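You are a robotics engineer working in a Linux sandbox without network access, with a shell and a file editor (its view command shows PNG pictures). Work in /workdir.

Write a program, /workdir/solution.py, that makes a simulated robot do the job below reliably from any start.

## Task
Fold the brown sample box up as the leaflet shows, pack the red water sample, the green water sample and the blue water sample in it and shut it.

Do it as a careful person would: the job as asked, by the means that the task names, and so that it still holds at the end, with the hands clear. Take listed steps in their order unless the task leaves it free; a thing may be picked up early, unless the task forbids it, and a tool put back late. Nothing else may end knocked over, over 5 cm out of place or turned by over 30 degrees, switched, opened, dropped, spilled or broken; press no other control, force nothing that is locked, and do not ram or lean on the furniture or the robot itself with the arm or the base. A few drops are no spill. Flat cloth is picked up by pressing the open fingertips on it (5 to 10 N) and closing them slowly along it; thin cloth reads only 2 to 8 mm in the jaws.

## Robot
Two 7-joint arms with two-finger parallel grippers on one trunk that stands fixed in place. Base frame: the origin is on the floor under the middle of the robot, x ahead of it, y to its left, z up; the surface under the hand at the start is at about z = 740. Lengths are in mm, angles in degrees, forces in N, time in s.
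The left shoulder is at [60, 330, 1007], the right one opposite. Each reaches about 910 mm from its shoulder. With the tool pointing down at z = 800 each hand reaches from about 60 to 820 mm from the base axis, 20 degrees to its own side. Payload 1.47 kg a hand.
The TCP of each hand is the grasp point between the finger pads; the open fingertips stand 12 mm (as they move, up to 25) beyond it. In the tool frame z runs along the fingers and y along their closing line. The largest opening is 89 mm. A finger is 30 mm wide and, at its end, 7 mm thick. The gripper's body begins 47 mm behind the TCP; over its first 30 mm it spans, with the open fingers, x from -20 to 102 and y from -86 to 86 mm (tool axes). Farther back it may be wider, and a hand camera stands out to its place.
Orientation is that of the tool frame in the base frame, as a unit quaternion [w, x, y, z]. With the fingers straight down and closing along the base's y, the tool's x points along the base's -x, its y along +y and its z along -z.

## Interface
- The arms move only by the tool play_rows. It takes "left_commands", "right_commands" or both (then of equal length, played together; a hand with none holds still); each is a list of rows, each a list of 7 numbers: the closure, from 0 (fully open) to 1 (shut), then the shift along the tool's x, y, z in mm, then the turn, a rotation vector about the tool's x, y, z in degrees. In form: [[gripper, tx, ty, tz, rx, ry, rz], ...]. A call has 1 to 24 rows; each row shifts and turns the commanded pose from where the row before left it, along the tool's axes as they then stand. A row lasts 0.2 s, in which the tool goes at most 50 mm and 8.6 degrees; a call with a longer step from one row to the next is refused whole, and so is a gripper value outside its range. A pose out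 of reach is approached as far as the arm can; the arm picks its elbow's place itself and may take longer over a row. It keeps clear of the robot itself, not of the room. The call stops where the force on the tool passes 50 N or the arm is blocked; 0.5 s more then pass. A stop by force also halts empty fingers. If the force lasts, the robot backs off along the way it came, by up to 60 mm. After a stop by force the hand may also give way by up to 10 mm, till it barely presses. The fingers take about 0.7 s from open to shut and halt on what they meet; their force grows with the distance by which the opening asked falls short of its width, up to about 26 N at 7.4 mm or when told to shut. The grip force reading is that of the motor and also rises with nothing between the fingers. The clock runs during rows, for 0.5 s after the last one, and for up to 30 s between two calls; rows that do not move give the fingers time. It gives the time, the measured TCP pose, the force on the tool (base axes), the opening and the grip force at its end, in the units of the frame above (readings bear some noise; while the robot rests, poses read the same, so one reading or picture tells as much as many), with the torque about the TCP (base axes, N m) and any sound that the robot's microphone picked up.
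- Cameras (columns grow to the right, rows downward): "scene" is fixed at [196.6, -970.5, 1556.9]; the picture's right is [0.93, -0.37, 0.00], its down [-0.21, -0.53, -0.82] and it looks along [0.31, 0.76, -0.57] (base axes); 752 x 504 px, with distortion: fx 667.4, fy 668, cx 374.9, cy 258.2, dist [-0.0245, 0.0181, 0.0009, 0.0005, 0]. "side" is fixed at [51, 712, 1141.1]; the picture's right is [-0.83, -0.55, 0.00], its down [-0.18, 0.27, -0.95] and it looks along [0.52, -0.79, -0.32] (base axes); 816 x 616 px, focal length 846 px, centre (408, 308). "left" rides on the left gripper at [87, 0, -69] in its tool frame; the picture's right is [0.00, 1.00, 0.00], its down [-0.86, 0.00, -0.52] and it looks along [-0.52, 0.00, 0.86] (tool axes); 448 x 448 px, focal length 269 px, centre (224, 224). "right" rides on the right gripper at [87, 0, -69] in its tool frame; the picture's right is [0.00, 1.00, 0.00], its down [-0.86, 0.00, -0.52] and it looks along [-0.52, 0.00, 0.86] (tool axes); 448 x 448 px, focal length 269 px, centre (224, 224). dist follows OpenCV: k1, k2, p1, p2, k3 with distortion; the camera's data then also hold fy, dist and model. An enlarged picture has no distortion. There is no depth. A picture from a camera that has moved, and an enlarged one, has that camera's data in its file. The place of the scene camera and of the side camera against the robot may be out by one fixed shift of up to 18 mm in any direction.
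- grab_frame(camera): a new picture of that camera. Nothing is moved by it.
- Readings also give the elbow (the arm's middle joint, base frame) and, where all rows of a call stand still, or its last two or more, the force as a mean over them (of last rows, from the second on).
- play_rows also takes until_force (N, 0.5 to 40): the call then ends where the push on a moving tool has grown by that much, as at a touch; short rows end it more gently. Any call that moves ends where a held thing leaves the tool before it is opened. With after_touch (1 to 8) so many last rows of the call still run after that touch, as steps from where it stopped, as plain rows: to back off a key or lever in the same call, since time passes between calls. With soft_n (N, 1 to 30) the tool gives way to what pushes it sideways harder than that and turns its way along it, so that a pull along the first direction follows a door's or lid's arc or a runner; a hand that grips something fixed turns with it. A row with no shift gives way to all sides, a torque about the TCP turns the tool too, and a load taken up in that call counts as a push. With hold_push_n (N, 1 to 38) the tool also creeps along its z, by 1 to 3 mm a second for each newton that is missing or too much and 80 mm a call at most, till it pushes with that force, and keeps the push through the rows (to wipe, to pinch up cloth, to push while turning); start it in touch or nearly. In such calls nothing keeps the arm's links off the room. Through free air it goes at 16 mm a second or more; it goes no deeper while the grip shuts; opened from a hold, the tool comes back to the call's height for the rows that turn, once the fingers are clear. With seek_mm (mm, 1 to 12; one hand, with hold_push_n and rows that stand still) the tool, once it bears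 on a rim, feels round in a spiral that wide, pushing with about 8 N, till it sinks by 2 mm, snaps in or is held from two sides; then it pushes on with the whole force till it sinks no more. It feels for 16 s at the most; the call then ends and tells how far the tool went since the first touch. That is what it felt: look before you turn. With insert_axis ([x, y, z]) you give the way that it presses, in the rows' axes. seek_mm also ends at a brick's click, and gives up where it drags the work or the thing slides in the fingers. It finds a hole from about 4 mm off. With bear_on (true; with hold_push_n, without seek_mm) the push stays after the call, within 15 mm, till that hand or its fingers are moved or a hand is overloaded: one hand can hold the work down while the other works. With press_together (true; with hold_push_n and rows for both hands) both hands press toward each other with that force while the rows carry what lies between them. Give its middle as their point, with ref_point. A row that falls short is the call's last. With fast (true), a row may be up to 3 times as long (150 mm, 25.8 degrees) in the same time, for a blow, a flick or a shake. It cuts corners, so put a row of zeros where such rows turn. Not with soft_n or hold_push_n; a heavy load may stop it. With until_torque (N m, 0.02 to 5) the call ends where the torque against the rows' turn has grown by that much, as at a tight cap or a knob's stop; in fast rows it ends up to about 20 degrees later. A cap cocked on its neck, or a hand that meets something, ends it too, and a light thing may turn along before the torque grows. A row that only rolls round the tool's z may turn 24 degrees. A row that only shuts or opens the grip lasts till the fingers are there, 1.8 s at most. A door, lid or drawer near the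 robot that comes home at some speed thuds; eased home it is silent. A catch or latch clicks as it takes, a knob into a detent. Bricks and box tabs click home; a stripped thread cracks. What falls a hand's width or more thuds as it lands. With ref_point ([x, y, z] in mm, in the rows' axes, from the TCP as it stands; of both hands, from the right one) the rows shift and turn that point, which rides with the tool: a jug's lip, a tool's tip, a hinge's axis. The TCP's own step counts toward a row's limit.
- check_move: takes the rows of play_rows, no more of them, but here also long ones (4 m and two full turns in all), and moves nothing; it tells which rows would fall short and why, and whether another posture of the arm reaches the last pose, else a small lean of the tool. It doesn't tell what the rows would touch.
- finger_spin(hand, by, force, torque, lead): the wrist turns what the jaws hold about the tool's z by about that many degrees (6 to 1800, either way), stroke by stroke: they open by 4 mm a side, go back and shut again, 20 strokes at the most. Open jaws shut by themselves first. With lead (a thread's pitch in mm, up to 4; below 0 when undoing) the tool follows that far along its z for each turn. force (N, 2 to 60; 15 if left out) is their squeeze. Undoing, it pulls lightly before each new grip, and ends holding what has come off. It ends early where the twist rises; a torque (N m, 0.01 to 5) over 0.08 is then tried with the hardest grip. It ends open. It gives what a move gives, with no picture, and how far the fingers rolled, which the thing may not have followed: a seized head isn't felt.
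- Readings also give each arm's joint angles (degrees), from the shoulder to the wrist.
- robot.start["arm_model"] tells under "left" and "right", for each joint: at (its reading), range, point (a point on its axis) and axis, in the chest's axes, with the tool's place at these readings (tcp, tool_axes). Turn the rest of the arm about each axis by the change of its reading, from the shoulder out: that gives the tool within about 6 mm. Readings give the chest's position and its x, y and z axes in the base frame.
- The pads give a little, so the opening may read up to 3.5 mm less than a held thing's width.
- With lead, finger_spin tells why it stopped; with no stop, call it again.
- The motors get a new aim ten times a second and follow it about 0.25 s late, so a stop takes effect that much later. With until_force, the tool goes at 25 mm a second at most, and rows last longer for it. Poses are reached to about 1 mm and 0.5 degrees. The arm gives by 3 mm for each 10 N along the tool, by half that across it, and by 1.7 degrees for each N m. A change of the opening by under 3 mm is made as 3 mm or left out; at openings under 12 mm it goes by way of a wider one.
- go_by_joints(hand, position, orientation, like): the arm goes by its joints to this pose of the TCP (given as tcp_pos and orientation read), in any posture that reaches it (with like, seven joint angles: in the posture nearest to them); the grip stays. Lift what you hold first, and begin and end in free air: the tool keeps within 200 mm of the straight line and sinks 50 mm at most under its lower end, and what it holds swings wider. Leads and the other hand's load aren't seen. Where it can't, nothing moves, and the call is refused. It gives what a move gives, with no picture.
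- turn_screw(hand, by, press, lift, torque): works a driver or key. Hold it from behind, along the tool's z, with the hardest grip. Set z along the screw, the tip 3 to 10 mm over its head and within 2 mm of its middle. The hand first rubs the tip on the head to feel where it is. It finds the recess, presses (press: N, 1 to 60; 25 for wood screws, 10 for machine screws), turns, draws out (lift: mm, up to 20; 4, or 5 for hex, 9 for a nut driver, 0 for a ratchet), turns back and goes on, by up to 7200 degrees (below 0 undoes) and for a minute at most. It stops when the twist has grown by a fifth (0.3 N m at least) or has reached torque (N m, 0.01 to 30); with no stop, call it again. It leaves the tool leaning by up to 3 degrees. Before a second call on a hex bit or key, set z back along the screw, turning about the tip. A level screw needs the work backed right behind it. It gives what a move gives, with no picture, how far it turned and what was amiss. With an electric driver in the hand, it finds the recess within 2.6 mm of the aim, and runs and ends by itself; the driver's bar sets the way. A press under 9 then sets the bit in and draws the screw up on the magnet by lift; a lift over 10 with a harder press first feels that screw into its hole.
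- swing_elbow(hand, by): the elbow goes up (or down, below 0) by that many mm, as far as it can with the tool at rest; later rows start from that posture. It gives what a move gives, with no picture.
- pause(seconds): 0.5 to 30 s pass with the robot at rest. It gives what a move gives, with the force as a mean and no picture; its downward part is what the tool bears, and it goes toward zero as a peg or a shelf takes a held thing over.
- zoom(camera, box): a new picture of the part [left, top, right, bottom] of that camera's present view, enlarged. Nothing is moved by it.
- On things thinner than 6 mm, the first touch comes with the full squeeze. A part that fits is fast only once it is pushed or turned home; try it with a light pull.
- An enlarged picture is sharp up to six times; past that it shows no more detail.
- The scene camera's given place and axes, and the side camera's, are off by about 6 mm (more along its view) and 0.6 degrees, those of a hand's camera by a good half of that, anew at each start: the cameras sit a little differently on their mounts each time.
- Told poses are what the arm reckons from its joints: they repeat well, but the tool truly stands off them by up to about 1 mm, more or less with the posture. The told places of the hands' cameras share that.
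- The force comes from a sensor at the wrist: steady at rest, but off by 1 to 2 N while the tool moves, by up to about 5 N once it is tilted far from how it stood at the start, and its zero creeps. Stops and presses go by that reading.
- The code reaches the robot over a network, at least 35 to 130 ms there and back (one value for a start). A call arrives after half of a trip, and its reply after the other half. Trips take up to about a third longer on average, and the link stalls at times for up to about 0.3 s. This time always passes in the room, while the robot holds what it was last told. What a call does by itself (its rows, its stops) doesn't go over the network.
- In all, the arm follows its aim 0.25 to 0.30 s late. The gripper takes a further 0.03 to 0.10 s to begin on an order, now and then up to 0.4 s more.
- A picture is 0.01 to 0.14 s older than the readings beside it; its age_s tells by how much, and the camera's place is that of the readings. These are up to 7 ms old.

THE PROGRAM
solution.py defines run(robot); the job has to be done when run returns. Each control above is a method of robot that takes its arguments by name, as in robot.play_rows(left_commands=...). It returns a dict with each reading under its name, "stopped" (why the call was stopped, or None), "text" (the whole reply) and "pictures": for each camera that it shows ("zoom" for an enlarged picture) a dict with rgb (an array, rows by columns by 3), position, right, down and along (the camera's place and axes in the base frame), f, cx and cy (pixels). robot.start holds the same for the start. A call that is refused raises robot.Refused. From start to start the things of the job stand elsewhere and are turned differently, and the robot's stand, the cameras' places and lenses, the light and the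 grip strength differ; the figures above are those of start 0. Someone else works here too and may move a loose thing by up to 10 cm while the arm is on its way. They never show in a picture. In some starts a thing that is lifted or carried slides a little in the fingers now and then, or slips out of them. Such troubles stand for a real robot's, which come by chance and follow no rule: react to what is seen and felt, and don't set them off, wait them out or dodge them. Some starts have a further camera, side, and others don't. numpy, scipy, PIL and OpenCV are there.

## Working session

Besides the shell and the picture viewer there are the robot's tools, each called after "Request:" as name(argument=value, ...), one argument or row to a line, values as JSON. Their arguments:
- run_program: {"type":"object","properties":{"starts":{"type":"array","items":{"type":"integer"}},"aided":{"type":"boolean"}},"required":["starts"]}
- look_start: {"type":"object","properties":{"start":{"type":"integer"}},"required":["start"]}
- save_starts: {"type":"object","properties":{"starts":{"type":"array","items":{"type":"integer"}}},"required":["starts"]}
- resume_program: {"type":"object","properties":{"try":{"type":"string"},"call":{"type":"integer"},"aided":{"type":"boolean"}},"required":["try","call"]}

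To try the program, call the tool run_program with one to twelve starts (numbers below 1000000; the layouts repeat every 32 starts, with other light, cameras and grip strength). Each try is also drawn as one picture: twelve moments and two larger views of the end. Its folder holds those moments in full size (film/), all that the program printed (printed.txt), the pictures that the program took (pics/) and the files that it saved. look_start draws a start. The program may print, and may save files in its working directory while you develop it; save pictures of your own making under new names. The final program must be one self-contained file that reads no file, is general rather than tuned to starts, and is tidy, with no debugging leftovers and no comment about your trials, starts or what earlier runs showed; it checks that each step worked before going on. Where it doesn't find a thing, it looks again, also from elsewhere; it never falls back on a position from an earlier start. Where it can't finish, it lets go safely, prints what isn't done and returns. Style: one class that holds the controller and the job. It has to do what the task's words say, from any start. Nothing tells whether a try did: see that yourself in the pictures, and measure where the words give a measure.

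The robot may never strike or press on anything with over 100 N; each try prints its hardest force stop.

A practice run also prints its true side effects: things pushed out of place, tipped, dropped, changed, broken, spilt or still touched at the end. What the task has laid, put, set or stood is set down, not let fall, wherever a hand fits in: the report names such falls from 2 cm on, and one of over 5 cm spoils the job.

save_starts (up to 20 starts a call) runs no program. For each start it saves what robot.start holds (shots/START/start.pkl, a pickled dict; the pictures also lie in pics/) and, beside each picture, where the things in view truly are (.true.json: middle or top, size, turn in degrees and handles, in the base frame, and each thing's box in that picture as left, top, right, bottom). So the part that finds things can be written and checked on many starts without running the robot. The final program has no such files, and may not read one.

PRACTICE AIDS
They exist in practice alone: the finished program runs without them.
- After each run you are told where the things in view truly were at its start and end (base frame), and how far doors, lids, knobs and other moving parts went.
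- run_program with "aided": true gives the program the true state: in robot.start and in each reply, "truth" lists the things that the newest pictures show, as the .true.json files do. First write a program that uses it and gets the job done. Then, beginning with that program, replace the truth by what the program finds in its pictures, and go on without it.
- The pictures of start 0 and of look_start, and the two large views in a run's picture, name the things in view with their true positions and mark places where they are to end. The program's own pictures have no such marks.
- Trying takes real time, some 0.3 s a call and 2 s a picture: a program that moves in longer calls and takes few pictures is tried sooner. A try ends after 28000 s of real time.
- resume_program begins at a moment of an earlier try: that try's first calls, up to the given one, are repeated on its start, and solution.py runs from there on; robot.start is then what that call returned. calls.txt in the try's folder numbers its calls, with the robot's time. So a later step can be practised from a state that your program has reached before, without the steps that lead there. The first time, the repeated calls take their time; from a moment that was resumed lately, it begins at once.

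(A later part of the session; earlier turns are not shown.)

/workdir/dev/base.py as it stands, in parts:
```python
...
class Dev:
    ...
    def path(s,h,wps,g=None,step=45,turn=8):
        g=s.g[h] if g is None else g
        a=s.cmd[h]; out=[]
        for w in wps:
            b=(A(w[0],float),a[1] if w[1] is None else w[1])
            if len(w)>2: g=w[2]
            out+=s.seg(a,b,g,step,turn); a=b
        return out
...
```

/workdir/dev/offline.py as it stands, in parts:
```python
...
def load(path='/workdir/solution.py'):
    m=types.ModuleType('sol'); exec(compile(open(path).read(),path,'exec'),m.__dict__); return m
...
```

```bash
cd /workdir; cat src/40_pack.py; cat dev/devsub.py; cat build.py; cat exp/e1.py; cat pr.sh last.sh; cat dev/offline.py
```

```text
    # ---- Packing and shutting. ----

    def pack(self, colour, x):
        """Lays a sample into the box, lengthwise from front to back, at `x` from its middle."""
        centre, angle = self.samples[colour]
        options = []
        for camera, end in itertools.product((0, 180), (90, -90)):
            options.append([grip_pose(point - BODY * level(way) + z * UP, tool_axes(way + camera), SAMPLE)
                            for point, way, z in ((vec(*centre, self.table), angle, 11.0),
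                                                  (self.at(x, 2), self.yaw + end, 11.0 + CARD))])
        margin, hand, index = max((min(margin, 30) - self.effort(hand, options[i][0]), hand, i)
                                  for hand in HANDS for i, (margin, _) in enumerate(self.rate(hand, options)))
        pick, place = options[index]
        other = HANDS[hand == "left"]
        self.travel({hand: pick[:2] + (56.0,), other: self.rest_pose(other)})
        self.move(hand, [pick[:2] + (56.0,)], 20.0)
        self.set_opening(hand, 20.0)
        self.st(hand, "gripped")
        self.travel({hand: place[:2] + (20.0,)}, 68.0, gentle=True)
        self.move(hand, [(place[0] + 5 * UP, place[1], 20.0)], 15.0)
        self.touch(hand, -9 * UP, 3.0)
        self.st(hand, "down")
        self.set_opening(hand, SAMPLE + 7)
        self.lift_off([hand], 70.0)
        return hand

    def shut_lid(self):
        out = self.way(0, 1)

        def lift(s, camera):
            track = []
            for back, lid in np.linspace((0, 0), (45, 14), 13):
                angles = {"back wall": back, "lid": lid, "left wing": 90.0, "right wing": 90.0}
                point = self.folded("right wing" if s > 0 else "left wing", [(s * (LID_HALF + 13), 190)], angles)[0]
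                track.append(grip_pose(point, tool_axes(self.yaw + 90 + camera, (25 - back - lid) * out), 0.0))
            return track

        def push(camera, back, lid, inset=18.0):
            slope = back + lid
            lean = np.interp(slope, [70, 110, 145, 180], [20, 35, 35, 0])
            face = max(slope, 90 - lean)
            corner = self.folded("lid", [(0, FLAP_HINGE)], {"back wall": back, "lid": lid})[0]
            point = corner + (2.0 * sin(face) - inset * cos(face)) * out - (CARD / 2 * cos(face) + inset * sin(face)) * UP
            axes = tool_axes(self.yaw + 90 + camera, lean * out)
            return grip_pose(point + FINGER_HALF * (cos(lean) * out - sin(lean) * UP), axes, 0.0)

        rising = self.stages([(8, 3), (30, 9), (90, 12), (90, 40)], 6.0)
        falling = self.stages([(90, 40), (90, 58), (80, 82), (80, 92), (90, 92), (91, 95)], 4.0)[1:]
        plans = list(itertools.product((-1, 1), (0, 180)))
        options = [[lift(*plan)[0][:2] + (36.0,), *lift(*plan)[3::3], *(push(plan[1], *row) for row in rising[::-3])] for plan in plans]
        holds = [[self.tip_pose(self.at(0, -8, CARD + SAMPLE + 4), -out, lean, camera)]
                 for lean, camera in itertools.product((35, 50), (0, 90, 270))]
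        hand, index = self.begin_pair(options, holds, 14.0)
        holder = HANDS[hand == "left"]
        track = lift(*plans[index])
        self.set_opening(hand, 0.0)
        self.step_play(hand, track[1:])
        self.peek(hand, "lifted")
        self.move(hand, track[:4:-1])
        self.set_opening(hand, 36.0)
        self.peek(hand, "released")
        track = [push(plans[index][1], *row) for row in rising + falling]
        self.move(hand, [self.shifted(hand, 55 * UP)], 15.0)
        point, axes, opening = track[0]
        self.move(hand, [(point + 25 * out + 90 * UP, axes, opening), (point + 20 * out, axes, opening)], 20.0)
        self.move(hand, [track[0]], 6.0)
        self.chunk, self.peeking = 3, True
        self.step_play(hand, track[1:len(rising)])
        self.zoomat("scene", self.at(0, 0, 50), 350, "held")
        self.move(holder, [self.shifted(holder, 6 * UP), self.shifted(holder, 10 * UP - 90 * self.aim[holder][1][:, 2]),
                           self.shifted(holder, 90 * UP - 170 * out)])
        self.bearing.discard(holder)
        self.settle([holder])
        self.chunk = 2
        self.step_play(hand, track[len(rising):])
        self.zoomat("scene", self.at(0, 0, 20), 300, "pressed")
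        self.wait(3.0)
        self.move(hand, [self.shifted(hand, 120 * UP)], 10.0)
        return hand


np.set_printoptions(precision=1, suppress=True, linewidth=200)
MODEL = __MODEL__
SHORT = {'left side':'Ls','right side':'Rs','left front ear':'Lf','right front ear':'Rf','left back ear':'Lb','right back ear':'Rb','front wall':'A','wall top':'B','inner wall':'C','back wall':'D','lid':'L','left lid wing':'Lw','right lid wing':'Rw','lid flap':'F'}


class Dev(BoxPacker):
    def __init__(self, robot):
        self.robot = robot
        self.model = robot.start.get("arm_model", MODEL)
        self.table = 740.0
        self.th, self.fresh, self.angles = {}, [], {}
        start = robot.start
        if "left_tcp_pos" not in start:
            robot.start = robot.pause(seconds=0.5)
        self.init_arms()
        robot.start = start
        for h in HANDS:
            w = self.aim[h][2]
            self.aim[h] = self.aim[h][:2] + (0.0 if w < 2 else FULL_OPEN if w > 87 else w,)
        self.note(robot.start)
        if "box" not in self.th:
            self.peek("scene")
        self.angles = {k: v["now"] for k, v in self.th.items() if "now" in v}

    def room_gap(self, balls):
        return 100.0

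    def log(self, *a):
        print(f"[{self.reading['time_s']:.0f}]", *a)

    def note(self, r):
        t = r.get("truth")
        if t:
            if isinstance(t, dict):
                t = t.get("things", [])
            self.fresh = [x["name"].replace("brown sample box", "").strip() or "box" for x in t]
            self.th.update(zip(self.fresh, t))
            if "box" in self.fresh:
                self.centre, self.yaw = vec(*self.th["box"]["centre"][:2]), self.th["box"]["yaw"]

    def show(self, tag=""):
        b = self.th["box"]
        self.log(tag, "box", b["centre"], b["yaw"], b.get("tilt"),  " ".join(f"{SHORT[k]}={self.th[k]['now']:.0f}" for k in SHORT if k in self.fresh and abs(self.th[k]["now"]) > 0.5))

    def peek(self, cam="scene", tag="", keep=True):
        old = getattr(self, "centre", None), getattr(self, "yaw", None)
        r = self.robot.grab_frame(camera=cam)
        self.note(r)
        self.show(tag)
        if keep and old[0] is not None:
            self.centre, self.yaw = old
        return r["pictures"][cam]

    def zoomat(self, cam, P, size, tag=""):
        if not hasattr(self, "cams"):
            self.cams = dict(self.robot.start.get("pictures") or {})
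        if cam not in self.cams:
            self.cams[cam] = self.robot.grab_frame(camera=cam)["pictures"][cam]
        c = self.cams[cam]
        d = P - np.array(c["position"]); z = d @ c["along"]
        u = c["cx"] + c["f"] * (d @ c["right"]) / z; v = c["cy"] + c["f"] * (d @ c["down"]) / z
        H, W = c["rgb"].shape[:2]; w = size * c["f"] / z / 2; hh = w * H / W
        old = self.centre, self.yaw
        r = self.robot.zoom(camera=cam, box=[int(x) for x in (max(0, u - w), max(0, v - hh), min(W, u + w), min(H, v + hh))])
        self.note(r)
        self.show(tag)
        self.centre, self.yaw = old

    def st(self, hand, tag=""):
        p = self.pose(hand)
        f = self.force(hand)
        R = np.array([self.way(1, 0), self.way(0, 1), UP])
        self.log(tag, hand[0], "p", R @ (p[0] - self.at(0, 0)), "e", R @ (p[0] - self.aim[hand][0]), "F", R @ f, "w", round(p[2], 1), round(self.aim[hand][2], 1), "g", self.reading[hand + "_gripper_force"], )

    def play(self, tracks, **o):
        stop = super().play(tracks, **o)
        if stop and "as much as was asked" not in stop:
            self.log("STOP", stop[:110])
        for l in self.reading["text"].split("\n"):
            if any(w in l.lower() for w in ("sound", "click", "heard", "thud")):
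                self.log("SOUND", l)
        return stop

    def step_play(self, hand, track, n=None, **o):
        n = n or getattr(self, "chunk", 99)
        for k in range(0, len(track), n):
            stop = self.stroke(hand, track[k:k + n], **o)
            self.st(hand, f"row{k + n}")
            if getattr(self, "peeking", False):
                self.peek(hand)
            if stop:
                return stop
#!/usr/bin/env python3
"""build.py [experiment.py]: solution.py = src/*.py (+ dev subclass + experiment)"""
import sys,glob,pickle,json
parts=[open(p).read() for p in sorted(glob.glob('/workdir/src/[0-8]*.py'))]
if len(sys.argv)>1:
    m=pickle.load(open('/workdir/shots/3/start.pkl','rb'))['arm_model']
    parts.append(open('/workdir/dev/devsub.py').read().replace('__MODEL__',repr(m)))
    parts+=['\n\n'+open(a).read() for a in sys.argv[1:]]
else:
    parts.append(open('/workdir/src/90_run.py').read())
open('/workdir/solution.py','w').write(''.join(parts))
compile(''.join(parts),'solution.py','exec')
def run(robot):
    d = Dev(robot)
    d.angles.update({k: 90 for k in PANELS if "side" in k or "ear" in k or "wing" in k or k in ("front wall", "wall top", "inner wall", "flap")})
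    d.show()
    d.peek(d.shut_lid(), "shut")
    d.wait(3)
    d.zoomat("scene", d.at(0, 0, 20), 300)
#!/bin/bash
d=$(ls -d runs/* | sort | tail -1); cat $d/printed.txt | sed 's/Ls=[0-9]* //; s/Rs=[0-9]* //; s/[LR][fb]=[0-9]* //g; s/[ABC]=[0-9]* //g' | cut -c1-130
#!/bin/bash
# montage of the pictures of the last run
d=$(ls -d runs/* | sort | tail -1); echo $d
python3 dev/mont.py ${1:-3} ${2:-600} $(ls $d/pics/*.png | grep -v /000_ | grep "${3:-.}" | tail -${4:-12})
import pickle,sys,types,numpy as np
sys.path.insert(0,'/workdir')
def load(path='/workdir/solution.py'):
    m=types.ModuleType('sol'); exec(compile(open(path).read(),path,'exec'),m.__dict__); return m
class Fake:
    def __init__(s,n): s.start=pickle.load(open(f'/workdir/shots/{n}/start.pkl','rb'))
def make(S,n=3,centre=(422,-26),yaw=-91):
    d=S.Dev.__new__(S.Dev); d.robot=Fake(n); d.model=d.robot.start['arm_model']; d.table=740.; d.angles={}
    d.init_arms(); d.centre=np.array(centre,float); d.yaw=yaw
    return d
```

```bash
cd /workdir; ls runs | tail -30; ls pics | head -40; cat runs/047_start3/printed.txt | cut -c1-160 | tail -50; python3 - <<'E'
import json
t=json.load(open('shots/3/pics/000_scene.true.json')) if __import__('os').path.exists('shots/3/pics/000_scene.true.json') else None
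print(t)
E
```

```text
020_start3
021_start3
022_start3
023_start3
024_start3
025_start3
026_start3
027_start3
028_start3
029_start3
030_start3
031_start3
032_start3
033_start3
033_start35
033_start67
034_start3
035_start3
036_start3
037_start3
038_start3
039_start3
040_start3
041_start3
042_start3
043_start3
044_start3
045_start3
046_start3
047_start3
[492] pair 29 left 1 right 20
[500] drift [ 1.   0.5 -0. ]
u 20 F -0.50 0.40 81.1 True
u 5 F -0.30 0.30 85.2 True
u 3 F 0.20 0.10 87.7 True
u 1 F 0.70 -0.10 92.2 True
u -2 F 0.80 -0.20 100.3 True
u -6 F 1.60 0.00 109.2 True
u -12 F 1.60 0.00 121.9 True
u -6 F 0.90 1.00 108.9 True
u -2 F 0.40 -0.10 101.8 True
u 1 F 0.20 0.00 93.8 True
u 3 F 0.00 -0.20 89.1 True
u 5 F -0.30 -0.10 86.3 True
u 20 F -0.70 0.10 81.3 True
u 36 F -0.40 0.20 74.0 True
u 39 F -1.00 0.00 67.6 True
u 42 F -0.60 0.00 61.3 True
u 46 F -1.20 0.20 53.5 True
u 52 F -0.80 0.50 44.7 True
u 20 F -0.40 0.00 63.1 True
u 52 F -0.70 0.80 45.0 True
u 52 F -0.70 0.80 45.1 True
u 20 F -0.10 -0.20 63.1 True
{'time_s': 0.0, 'things': [{'name': 'brown sample box', 'centre': [411.0, -29.0, 741.0], 'size': [163.0, 133.0, 3.0], 'yaw': -90.0, 'tilt': 0, 'foot_top_z': [740.0, 743.0], 'box': [399, 306, 501, 392]}, {'name': 'red water sample', 'centre': [525.0, -215.0, 754.0], 'size': [75.0, 28.0, 28.0], 'yaw': 37.0, 'tilt': 0, 'foot_top_z': [740.0, 768.0], 'box': [393, 248, 435, 272]}, {'name': 'brown sample box inside', 'top': [412.0, -29.0, 743.0], 'size': [136.0, 96.0], 'yaw': -90.0}, {'name': 'green water sample', 'centre': [722.0, -172.0, 754.0], 'size': [75.0, 28.0, 28.0], 'yaw': 161.0, 'tilt': 0, 'foot_top_z': [740.0, 768.0], 'box': [289, 241, 327, 268]}, {'name': 'blue water sample', 'centre': [650.0, 210.0, 754.0], 'size': [75.0, 28.0, 28.0], 'yaw': 4.0, 'tilt': 0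, 'foot_top_z': [740.0, 768.0], 'box': [222, 401, 279, 434]}, {'name': 'brown sample box right side', 'centre': [411.0, -132.0, 741.0], 'moves': 'turns', 'axis': [-1.0, 0.0, 0.0], 'pivot': [411.0, -110.0, 741.0], 'now': 0.0, 'shut_open': [90.0, 0.0], 'box': [426, 291, 503, 321]}, {'name': 'brown sample box right back ear', 'centre': [498.0, -132.0, 741.0], 'handles': [[516.0, -127.0, 741.0]], 'moves': 'turns', 'axis': [0.0, -1.0, 0.0], 'pivot': [474.0, -132.0, 741.0], 'now': 0.0, 'shut_open': [90.0, 0.0], 'box': [399, 288, 431, 306]}, {'name': 'brown sample box right front ear', 'centre': [320.0, -132.0, 741.0], 'handles': [[300.0, -127.0, 741.0]], 'moves': 'turns', 'axis': [0.0, 1.0, 0.0], 'pivot': [348.0, -132.0, 741.0], 'now': -0.0, 'shut_open': [90.0, 0.0], 'box': [499, 306, 534, 327]}, {'name': 'brown sample box left side', 'centre': [411.0, 74.0, 741.0], 'moves': 'turns', 'axis': [1.0, 0.0, 0.0], 'pivot': [411.0, 53.0, 741.0], 'now': 0.0, 'shut_open': [90.0, 0.0], 'box': [392, 371, 484, 413]}, {'name': 'brown sample box left front ear', 'centre': [320.0, 74.0, 741.0], 'handles': [[300.0, 65.0, 741.0]], 'moves': 'turns', 'axis': [0.0, 1.0, 0.0], 'pivot': [348.0, 75.0, 741.0], 'now': -0.0, 'shut_open': [90.0, 0.0], 'box': [478, 392, 521, 418]}, {'name': 'brown sample box right lid wing', 'centre': [585.0, -122.0, 741.0], 'handles': [[594.0, -133.0, 741.0]], 'moves': 'turns', 'axis': [-1.0, 0.0, 0.0], 'pivot': [582.0, -106.0, 741.0], 'now': 0.0, 'shut_open': [90.0, 0.0], 'box': [338, 279, 397, 301]}, {'name': 'brown sample box left back ear', 'centre': [498.0, 74.0, 741.0], 'handles': [[516.0, 65.0, 741.0]], 'moves': 'turns', 'axis': [0.0, -1.0, 0.0], 'pivot': [474.0, 75.0, 741.0], 'now': 0.0, 'shut_open': [90.0, 0.0], 'box': [363, 365, 401, 392]}, {'name': 'brown sample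 box front wall', 'centre': [322.0, -29.0, 741.0], 'moves': 'turns', 'axis': [0.0, 1.0, 0.0], 'pivot': [344.0, -29.0, 741.0], 'now': -0.0, 'shut_open': [90.0, 0.0], 'box': [485, 320, 527, 399]}, {'name': 'brown sample box back wall', 'centre': [499.0, -29.0, 741.0], 'moves': 'turns', 'axis': [0.0, -1.0, 0.0], 'pivot': [477.0, -29.0, 741.0], 'now': -0.0, 'shut_open': [90.0, 0.0], 'box': [372, 301, 425, 372]}, {'name': 'brown sample box wall top', 'centre': [298.0, -29.0, 741.0], 'moves': 'turns', 'axis': [0.0, 1.0, 0.0], 'pivot': [301.0, -29.0, 741.0], 'now': -0.0, 'shut_open': [90.0, 0.0], 'box': [515, 327, 531, 398]}, {'name': 'brown sample box inner wall', 'centre': [273.0, -29.0, 741.0], 'handles': [[260.0, -29.0, 741.0]], 'moves': 'turns', 'axis': [0.0, 1.0, 0.0], 'pivot': [294.0, -29.0, 741.0], 'now': -0.0, 'shut_open': [90.0, 0.0], 'box': [519, 328, 557, 403]}]}
```

View /workdir/start0/pics/000_scene.png

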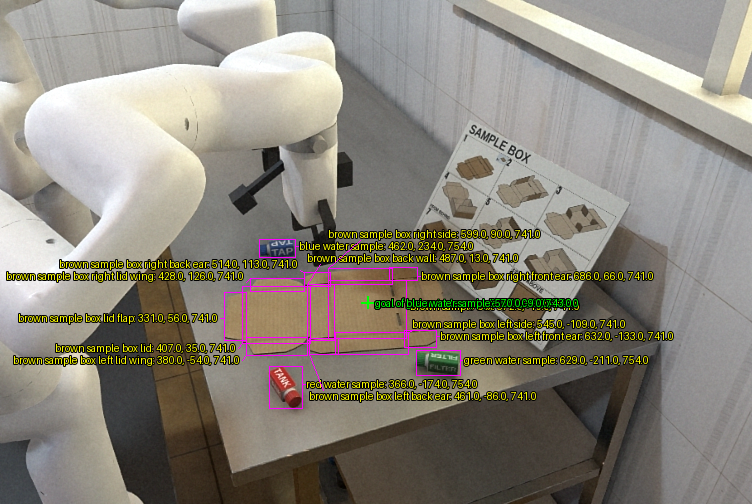

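```bash
cd /workdir; python3 - <<'E'
import json,glob
seen={}
for p in glob.glob('shots/3/pics/*.true.json')+glob.glob('shots/0/pics/*.true.json'):
    for t in json.load(open(p))['things']:
        if 'shut_open' in t and t['name'] not in seen:
            seen[t['name']]=t; print(t['name'],t['shut_open'],t.get('handles'),t['pivot'],t['centre'])
E
ls runs/043_start3 runs/043_start3/pics; tail -30 runs/040_start3/calls.txt | cut -c1-120; ls /tmp/*.png | head -50
```

```text
brown sample box right side [90.0, 0.0] None [411.0, -110.0, 741.0] [411.0, -132.0, 741.0]
brown sample box right back ear [90.0, 0.0] [[516.0, -127.0, 741.0]] [474.0, -132.0, 741.0] [498.0, -132.0, 741.0]
brown sample box right front ear [90.0, 0.0] [[300.0, -127.0, 741.0]] [348.0, -132.0, 741.0] [320.0, -132.0, 741.0]
brown sample box left side [90.0, 0.0] None [411.0, 53.0, 741.0] [411.0, 74.0, 741.0]
brown sample box left front ear [90.0, 0.0] [[300.0, 65.0, 741.0]] [348.0, 75.0, 741.0] [320.0, 74.0, 741.0]
brown sample box right lid wing [90.0, 0.0] [[594.0, -133.0, 741.0]] [582.0, -106.0, 741.0] [585.0, -122.0, 741.0]
brown sample box left back ear [90.0, 0.0] [[516.0, 65.0, 741.0]] [474.0, 75.0, 741.0] [498.0, 74.0, 741.0]
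brown sample box front wall [90.0, 0.0] None [344.0, -29.0, 741.0] [322.0, -29.0, 741.0]
brown sample box back wall [90.0, 0.0] None [477.0, -29.0, 741.0] [499.0, -29.0, 741.0]
brown sample box wall top [90.0, 0.0] None [301.0, -29.0, 741.0] [298.0, -29.0, 741.0]
brown sample box inner wall [90.0, 0.0] [[260.0, -29.0, 741.0]] [294.0, -29.0, 741.0] [273.0, -29.0, 741.0]
brown sample box lid [90.0, 0.0] None [466.0, 19.0, 741.0] [407.0, 35.0, 741.0]
brown sample box lid flap [90.0, 0.0] [[321.0, 58.0, 741.0]] [348.0, 51.0, 741.0] [331.0, 56.0, 741.0]
brown sample box left lid wing [90.0, 0.0] [[368.0, -62.0, 741.0]] [387.0, -39.0, 741.0] [380.0, -54.0, 741.0]
runs/043_start3:
calls.txt
film
film.png
pics
printed.txt
solution.py

runs/043_start3/pics:
380_left.json
380_left.png
388_left.json
388_left.png
391_left.json
391_left.png
396_left.json
396_left.png
398_left.json
398_left.png
401_left.json
401_left.png
403_left.json
403_left.png
405_left.json
405_left.png
407_left.json
407_left.png
409_left.json
409_left.png
410_scene.json
410_scene.png
411_zoom.json
411_zoom.png
414_left.json
414_left.png
416_left.json
416_left.png
418_left.json
418_left.png
420_left.json
420_left.png
422_left.json
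422_left.png
423_zoom.json
423_zoom.png
426_left.json
426_left.png
429_zoom.json
429_zoom.png
262 386.4 s play_rows
263 387.6 s play_rows
264 392.3 s play_rows
265 393.5 s play_rows
266 394.5 s play_rows
267 394.6 s grab_frame
268 397.4 s play_rows
269 399.1 s play_rows
270 399.9 s play_rows
271 400.9 s play_rows
272 402.5 s play_rows
273 403.6 s play_rows
274 404.4 s play_rows
275 406.0 s play_rows
276 407.4 s play_rows
277 408.2 s play_rows
278 410.6 s play_rows
279 411.8 s play_rows
280 413.2 s play_rows
281 414.4 s play_rows
282 414.4 s grab_frame
283 419.0 s play_rows
284 434.6 s pause
285 436.8 s play_rows
286 438.1 s play_rows
287 438.1 s grab_frame
288 438.9 s play_rows
289 440.8 s play_rows
290 440.8 s grab_frame
291 440.9 s zoom
/tmp/m.png
/tmp/m2.png
/tmp/z.png
```

```bash
cd /workdir; for r in 042 043 044 045 046; do echo == $r; cat runs/${r}_start3/printed.txt | sed 's/Ls=[0-9]* //; s/Rs=[0-9]* //; s/[LR][fb]=[0-9]* //g; s/[ABC]=[0-9]* //g' | cut -c1-130 | tail -24; done
```

```text
== 042
[517] row9 l p [  0. 156. 149.] e [ 0.  -0.4  1.4] F [-0.1 -0.2 -0.4] w 0.0 0.0 g 21.1
[517]  box [442.0, -68.0, 741.0] 0.0 0 D=8 L=3 Lw=96 F=97
[518] row12 l p [ -0.5 117.1 156.3] e [-0.5 -0.7  0.1] F [ 0.2  0.1 -0.4] w 0.0 0.0 g 21.5
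[518]  box [442.0, -68.0, 741.0] 0.0 0 D=8 L=3 Lw=95 F=97
[519] row15 l p [ -0.4  79.6 150.4] e [-0.4  0.2 -0.3] F [ 0.1 -0.3 -0.3] w 0.0 0.0 g 21.5
[519]  box [442.0, -68.0, 741.0] 0.0 0 D=8 L=3 Lw=95 Rw=81
[520] row18 l p [ -0.3  42.3 136. ] e [-0.3 -0.4 -0.3] F [-0.2 -0.4 -0.2] w 0.0 0.0 g 21.0
[520]  box [442.0, -68.0, 741.0] 0.0 0 D=8 L=3 Lw=95 Rw=81
[521] row21 l p [  0.2  32.4 128.3] e [ 0.2  0.6 -0.9] F [ 0.1 -0.5 -0.4] w 0.0 0.0 g 20.9
[521]  box [442.0, -68.0, 741.0] 0.0 0 D=8 L=3 Lw=95 Rw=81
[521] held box [442.0, -68.0, 741.0] 0.0 0 D=8 L=3
[524] row2 l p [  0.3  20.1 118. ] e [ 0.3  0.4 -0.3] F [ 0.  -0.6 -0.4] w 0.0 0.0 g 21.8
[524]  box [442.0, -68.0, 741.0] 0.0 0 D=8 L=3
[526] row4 l p [ -0.3   7.4 108.7] e [-0.3 -0.4 -0.2] F [-0.2 -0.3 -0.3] w 0.0 0.0 g 21.1
[526]  box [442.0, -68.0, 741.0] 0.0 0 D=8 L=3
[527] row6 l p [ 0.4 -3.  98.4] e [ 0.4  0.1 -0.4] F [-0.2 -0.2 -0.3] w 0.0 0.0 g 21.3
[527]  box [442.0, -68.0, 741.0] 0.0 0 D=8 L=3
[528] row8 l p [  1.  -14.9  85. ] e [ 1.  -0.4 -0.1] F [-0.3 -0.2  0.1] w 0.0 0.0 g 21.2
[528]  box [442.0, -68.0, 741.0] 0.0 0 D=8 L=3
[529] row10 l p [  3.5 -21.5  76.7] e [3.5 2.  6.7] F [-4.5 12.8 13.1] w 0.0 0.0 g 21.2
[529]  box [442.0, -68.0, 741.0] 0.0 0 D=8 L=3
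[529] pressed box [442.0, -68.0, 741.0] 0.0 0 D=8 L=3
[542] shut box [442.0, -68.0, 741.0] 0.0 0 D=8 L=3
[552]  box [442.0, -68.0, 741.0] 0.0 0 D=8 L=3
== 043
[519] row9 l p [ -0.6 173.3 139.6] e [-0.6 -0.7  0.7] F [ 0.   1.1 -0.3] w 0.0 0.0 g 21.7
[519]  box [442.0, -69.0, 741.0] 0.0 0 D=49 L=12 Lw=96 F=97
[520] row12 l p [ -0.5 130.4 155.3] e [-0.5 -1.4  0.5] F [ 0.1  0.3 -0.1] w 0.0 0.0 g 21.6
[520]  box [442.0, -69.0, 741.0] 0.0 0 D=66 L=12 Lw=95 Rw=81 F=97
[521] row15 l p [ -0.5  90.8 153.9] e [-0.5 -1.2 -0. ] F [-0.3  0.2  0. ] w 0.0 0.0 g 21.4
[521]  box [442.0, -69.0, 741.0] 0.0 0 D=84 L=11 Lw=95 Rw=81 F=97
[522] row18 l p [ -0.3  53.8 142.9] e [-0.3 -0.5  0.6] F [-0.8  1.   0.6] w 0.0 0.0 g 22.2
[522]  box [442.0, -69.0, 741.0] 0.0 0 D=91 L=25 Lw=95 Rw=81 F=97
[524] row21 l p [ -0.7  31.3 128.9] e [-0.7 -0.5 -0.3] F [-0.3  1.7  0.2] w 0.0 0.0 g 22.2
[524]  box [442.0, -69.0, 741.0] 0.0 0 D=91 L=41 Lw=95 Rw=81 F=97
[524] held box [442.0, -69.0, 741.0] 0.0 0 D=91 L=41 Lw=95 Rw=81 F=97
[527] row2 l p [ -0.1  18.8 118.4] e [-0.1 -0.9  0.1] F [0.5 0.1 0.9] w 0.0 0.0 g 21.8
[527]  box [442.0, -73.0, 741.0] 0.0 0 D=91 L=49 Lw=95 Rw=86 F=94
[528] row4 l p [  0.4   8.1 108.7] e [ 0.4  0.3 -0.2] F [-0.1  0.6  1.2] w 0.0 0.0 g 21.7
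[528]  box [442.0, -78.0, 741.0] 0.0 0 D=91 L=57 Lw=95 Rw=86 F=94
[529] row6 l p [ 0.6 -3.1 99.4] e [ 0.6 -0.   0.6] F [-0.5  0.2  0.8] w 0.0 0.0 g 20.9
[529]  box [441.0, -82.0, 741.0] 0.0 0 D=91 L=66 Lw=95 Rw=87 F=94
[530] row8 l p [  1.5 -16.   92. ] e [ 1.5 -1.5  6.9] F [-1.8  3.  11.3] w 0.0 0.0 g 21.7
[530]  box [443.0, -87.0, 741.0] 0.0 0 D=91 L=73 Lw=95 Rw=87 F=94
[531] row10 l p [  4.9 -26.5  94. ] e [ 4.9 -3.  24. ] F [-6.9 11.5 36.2] w 0.0 0.0 g 22.0
[531]  box [447.0, -94.0, 741.0] 0.0 0 D=91 L=73 Lw=95 Rw=87 F=93
[531] pressed box [447.0, -94.0, 741.0] 0.0 0 D=91 L=73 Lw=95 Rw=87 F=93
[543] shut box [443.0, -95.0, 741.0] -1.0 0 D=82 L=63 Lw=95 Rw=87 F=86
[554]  box [443.0, -95.0, 741.0] -1.0 0 D=82 L=63 Lw=95 Rw=87 F=86
== 044
[556] row9 l p [ -0.2 147.  155. ] e [-0.2 -0.5  0.2] F [-0.7  1.   0. ] w 0.0 0.0 g 21.9
[556]  box [442.0, -69.0, 741.0] 0.0 0 D=60 L=11 Lw=95 F=104
[558] row12 l p [ -0.5 102.8 163. ] e [-0.5 -0.3 -0.1] F [ 0.3  0.7 -0.4] w 0.0 0.0 g 20.8
[558]  box [442.0, -69.0, 741.0] 0.0 0 D=79 L=10 Lw=95 Rw=81 F=104
[559] row15 l p [ -0.3  62.7 156.4] e [-0.3 -0.  -0.2] F [ 0.5  1.3 -0.2] w 0.0 0.0 g 21.7
[559]  box [442.0, -69.0, 741.0] 0.0 0 D=91 L=17 Lw=95 Rw=81 F=104
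[560] row18 l p [ -0.2  34.5 142.5] e [-0.2 -0.6 -0.5] F [0.4 0.9 0. ] w 0.0 0.0 g 22.4
[560]  box [442.0, -69.0, 741.0] 0.0 0 D=91 L=34 Lw=95 Rw=81 F=104
[561] row21 l p [ -0.3  26.3 136.4] e [-0.3 -0.5 -0.5] F [0.2 0.7 0.7] w 0.0 0.0 g 22.1
[561]  box [442.0, -69.0, 741.0] 0.0 0 D=91 L=40 Lw=95 Rw=81 F=104
[561] held box [442.0, -69.0, 741.0] 0.0 0 D=91 L=40 Lw=95 Rw=81 F=104
[564] row2 l p [ -0.4  13.4 123.3] e [-0.4 -0.2 -0.9] F [0.3 0.5 1.1] w 0.0 0.0 g 21.9
[564]  box [442.0, -70.0, 741.0] 0.0 0 D=91 L=50 Lw=95 Rw=86 F=104
[566] row4 l p [ -0.5   1.5 110.8] e [-0.5 -0.2 -0.7] F [0.9 0.  1.1] w 0.0 0.0 g 21.9
[566]  box [442.0, -73.0, 741.0] 0.0 0 D=91 L=59 Lw=95 Rw=86 F=104
[567] row6 l p [ -0.7 -10.2  97.9] e [-0.7 -1.2 -1.3] F [ 0.1 -0.3  0.9] w 0.0 0.0 g 22.3
[567]  box [442.0, -75.0, 741.0] 0.0 0 D=91 L=70 Lw=95 Rw=87 F=104
[568] row8 l p [ -0.7 -17.7  84.7] e [-0.7 -0.2 -0.5] F [-0.8  0.2  1.5] w 0.0 0.0 g 21.7
[568]  box [442.0, -75.0, 741.0] 0.0 0 D=91 L=79 Lw=95 Rw=87 F=104
[569] row10 l p [ -0.2 -24.3  69.6] e [-0.2 -0.8 -0.4] F [-0.5  0.3  1.1] w 0.0 0.0 g 21.5
[569]  box [442.0, -74.0, 741.0] 0.0 0 D=91 L=90 Lw=95 Rw=87 F=103
[569] pressed box [442.0, -74.0, 741.0] 0.0 0 L=90 Lw=95 Rw=87 F=103
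[583] shut box [442.0, -74.0, 741.0] 0.0 0 L=53 Lw=95 Rw=82 F=103
[594]  box [442.0, -74.0, 741.0] 0.0 0 L=53 Lw=95 Rw=82 F=103
== 045
[572] deeper l p [ -0.2 -20.2  65.5] e [0.2 0.2 2.1] F [-2.   1.1  6.5] w 0.0 0.0 g 21.9
[572]  box [442.0, -74.0, 741.0] 0.0 0 D=91 L=93 Lw=95 Rw=88 F=103
[573] deeper l p [ -0.1 -20.3  65.4] e [0.3 0.1 4. ] F [-3.2  2.3  9.9] w 0.0 0.0 g 22.1
[573]  box [442.0, -75.0, 741.0] 0.0 0 D=91 L=93 Lw=95 Rw=88 F=104
[574] deeper l p [  0.  -20.4  65.3] e [0.4 0.  5.9] F [-3.9  3.2 12. ] w 0.0 0.0 g 22.1
[574]  box [442.0, -75.0, 741.0] 0.0 0 D=91 L=93 Lw=95 Rw=88 F=104
[574] deeper l p [  0.  -20.5  65.1] e [ 0.4 -0.1  7.7] F [-5.3  4.4 15.4] w 0.0 0.0 g 22.2
[574]  box [442.0, -75.0, 741.0] 0.0 0 D=91 L=93 Lw=95 Rw=88 F=104
[575] deeper l p [  0.1 -20.6  65.1] e [ 0.5 -0.2  9.7] F [-4.4  4.1 17.7] w 0.0 0.0 g 22.1
[575]  box [442.0, -75.0, 741.0] 0.0 0 D=91 L=93 Lw=95 Rw=88 F=104
[575] pressed box [442.0, -75.0, 741.0] 0.0 0 L=93 Lw=95 Rw=88 F=104
[576] up l p [  0.1 -20.6  65.2] e [ 0.5 -0.2  5.8] F [-2.6  2.3 12.7] w 0.0 0.0 g 22.0
[576]  box [442.0, -75.0, 741.0] 0.0 0 L=93 Lw=95 Rw=88 F=104
[578] up l p [  0.1 -20.5  65.4] e [ 0.5 -0.1  2. ] F [ 0.1 -0.6  5.9] w 0.0 0.0 g 21.7
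[578]  box [442.0, -75.0, 741.0] 0.0 0 L=93 Lw=95 Rw=88 F=105
[579] up l p [ -0.4 -20.1  66.7] e [ 0.   0.3 -0.7] F [-0.4 -0.1  0.6] w 0.0 0.0 g 22.0
[579]  box [442.0, -75.0, 741.0] 0.0 0 L=93 Lw=95 Rw=88 F=103
[580] up l p [ -0.4 -20.2  70.6] e [ 0.   0.2 -0.8] F [-0.4  0.4  0.1] w 0.0 0.0 g 21.7
[580]  box [442.0, -75.0, 741.0] 0.0 0 L=90 Lw=95 Rw=87 F=103
[581] up l p [ -0.6 -19.8  75.2] e [-0.2  0.6 -0.2] F [-0.4  0.4  0.6] w 0.0 0.0 g 22.0
[581]  box [442.0, -75.0, 741.0] 0.0 0 L=89 Lw=95 Rw=87 F=103
[582] up l p [ -0.5 -19.7  78.5] e [-0.1  0.7 -0.9] F [-0.6  0.5  0.8] w 0.0 0.0 g 22.0
[582]  box [442.0, -75.0, 741.0] 0.0 0 D=87 L=88 Lw=95 Rw=87 F=103
[588] free box [442.0, -75.0, 741.0] 0.0 0 L=55 Lw=95 Rw=82 F=103
== 046
[523] row21 l p [ -0.4  26.  136.5] e [-0.4 -0.8 -0.4] F [-0.2  1.   0.3] w 0.0 0.0 g 22.2
[523]  box [442.0, -68.0, 741.0] 0.0 0 D=91 L=40 Lw=95 Rw=81 F=97
[523] held box [442.0, -68.0, 741.0] 0.0 0 D=91 L=40 Lw=95 Rw=81 F=97
[527] row2 l p [ -0.4  17.  127.2] e [-0.4 -0.1 -0.8] F [0.3 0.5 0.4] w 0.0 0.0 g 21.8
[527]  box [442.0, -70.0, 741.0] 0.0 0 D=91 L=47 Lw=95 Rw=84 F=97
[528] row4 l p [ -0.5   7.5 116.6] e [-0.5 -1.  -1.2] F [-0.6  0.6  0.7] w 0.0 0.0 g 22.0
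[528]  box [442.0, -70.0, 741.0] 0.0 0 D=91 L=54 Lw=95 Rw=86 F=97
[529] row6 l p [  0.    2.1 109.9] e [ 0.  -0.5 -1.2] F [-0.1  0.4  0.5] w 0.0 0.0 g 21.7
[529]  box [442.0, -72.0, 741.0] 0.0 0 D=91 L=59 Lw=95 Rw=86 F=97
[530] row8 l p [  0.3  -0.9 104.5] e [ 0.3 -0.7 -0.9] F [-0.4  0.3  0.9] w 0.0 0.0 g 21.9
[530]  box [442.0, -73.0, 741.0] 0.0 0 D=91 L=63 Lw=95 Rw=87 F=97
[531] row10 l p [-0.5 -3.3 98.5] e [-0.5 -0.8 -0.7] F [-0.8  0.1  1. ] w 0.0 0.0 g 22.3
[531]  box [442.0, -73.0, 741.0] 0.0 0 D=91 L=68 Lw=95 Rw=87 F=97
[532] row12 l p [-0.5 -7.  90.5] e [-0.5 -0.6 -0.8] F [-0.7  0.6  1.1] w 0.0 0.0 g 21.6
[532]  box [442.0, -73.0, 741.0] 0.0 0 D=91 L=74 Lw=95 Rw=87 F=97
[533] row14 l p [ -0.3 -12.4  80.7] e [-0.3 -1.  -0.9] F [-0.6  0.1  2.1] w 0.0 0.0 g 21.8
[533]  box [442.0, -73.0, 741.0] 0.0 0 D=91 L=82 Lw=95 Rw=87 F=97
[534] row16 l p [  0.  -21.2  71.4] e [ 0.  -0.9 -0.6] F [-1.1  0.4  1.4] w 0.0 0.0 g 21.6
[534]  box [442.0, -73.0, 741.0] 0.0 0 D=91 L=89 Lw=95 Rw=87 F=97
[535] row18 l p [  1.  -25.1  65.7] e [ 1.  -1.3  6.7] F [-2.5  4.  14. ] w 0.0 0.0 g 21.9
[535]  box [442.0, -74.0, 741.0] 0.0 0 D=91 L=93 Lw=95 Rw=88 F=97
[535] pressed box [442.0, -74.0, 741.0] 0.0 0 D=91 L=93 Lw=95 Rw=88 F=97
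[542] shut box [442.0, -74.0, 741.0] 0.0 0 L=53 Lw=95 Rw=82 F=97
[546]  box [442.0, -74.0, 741.0] 0.0 0 L=53 Lw=95 Rw=82 F=97
```

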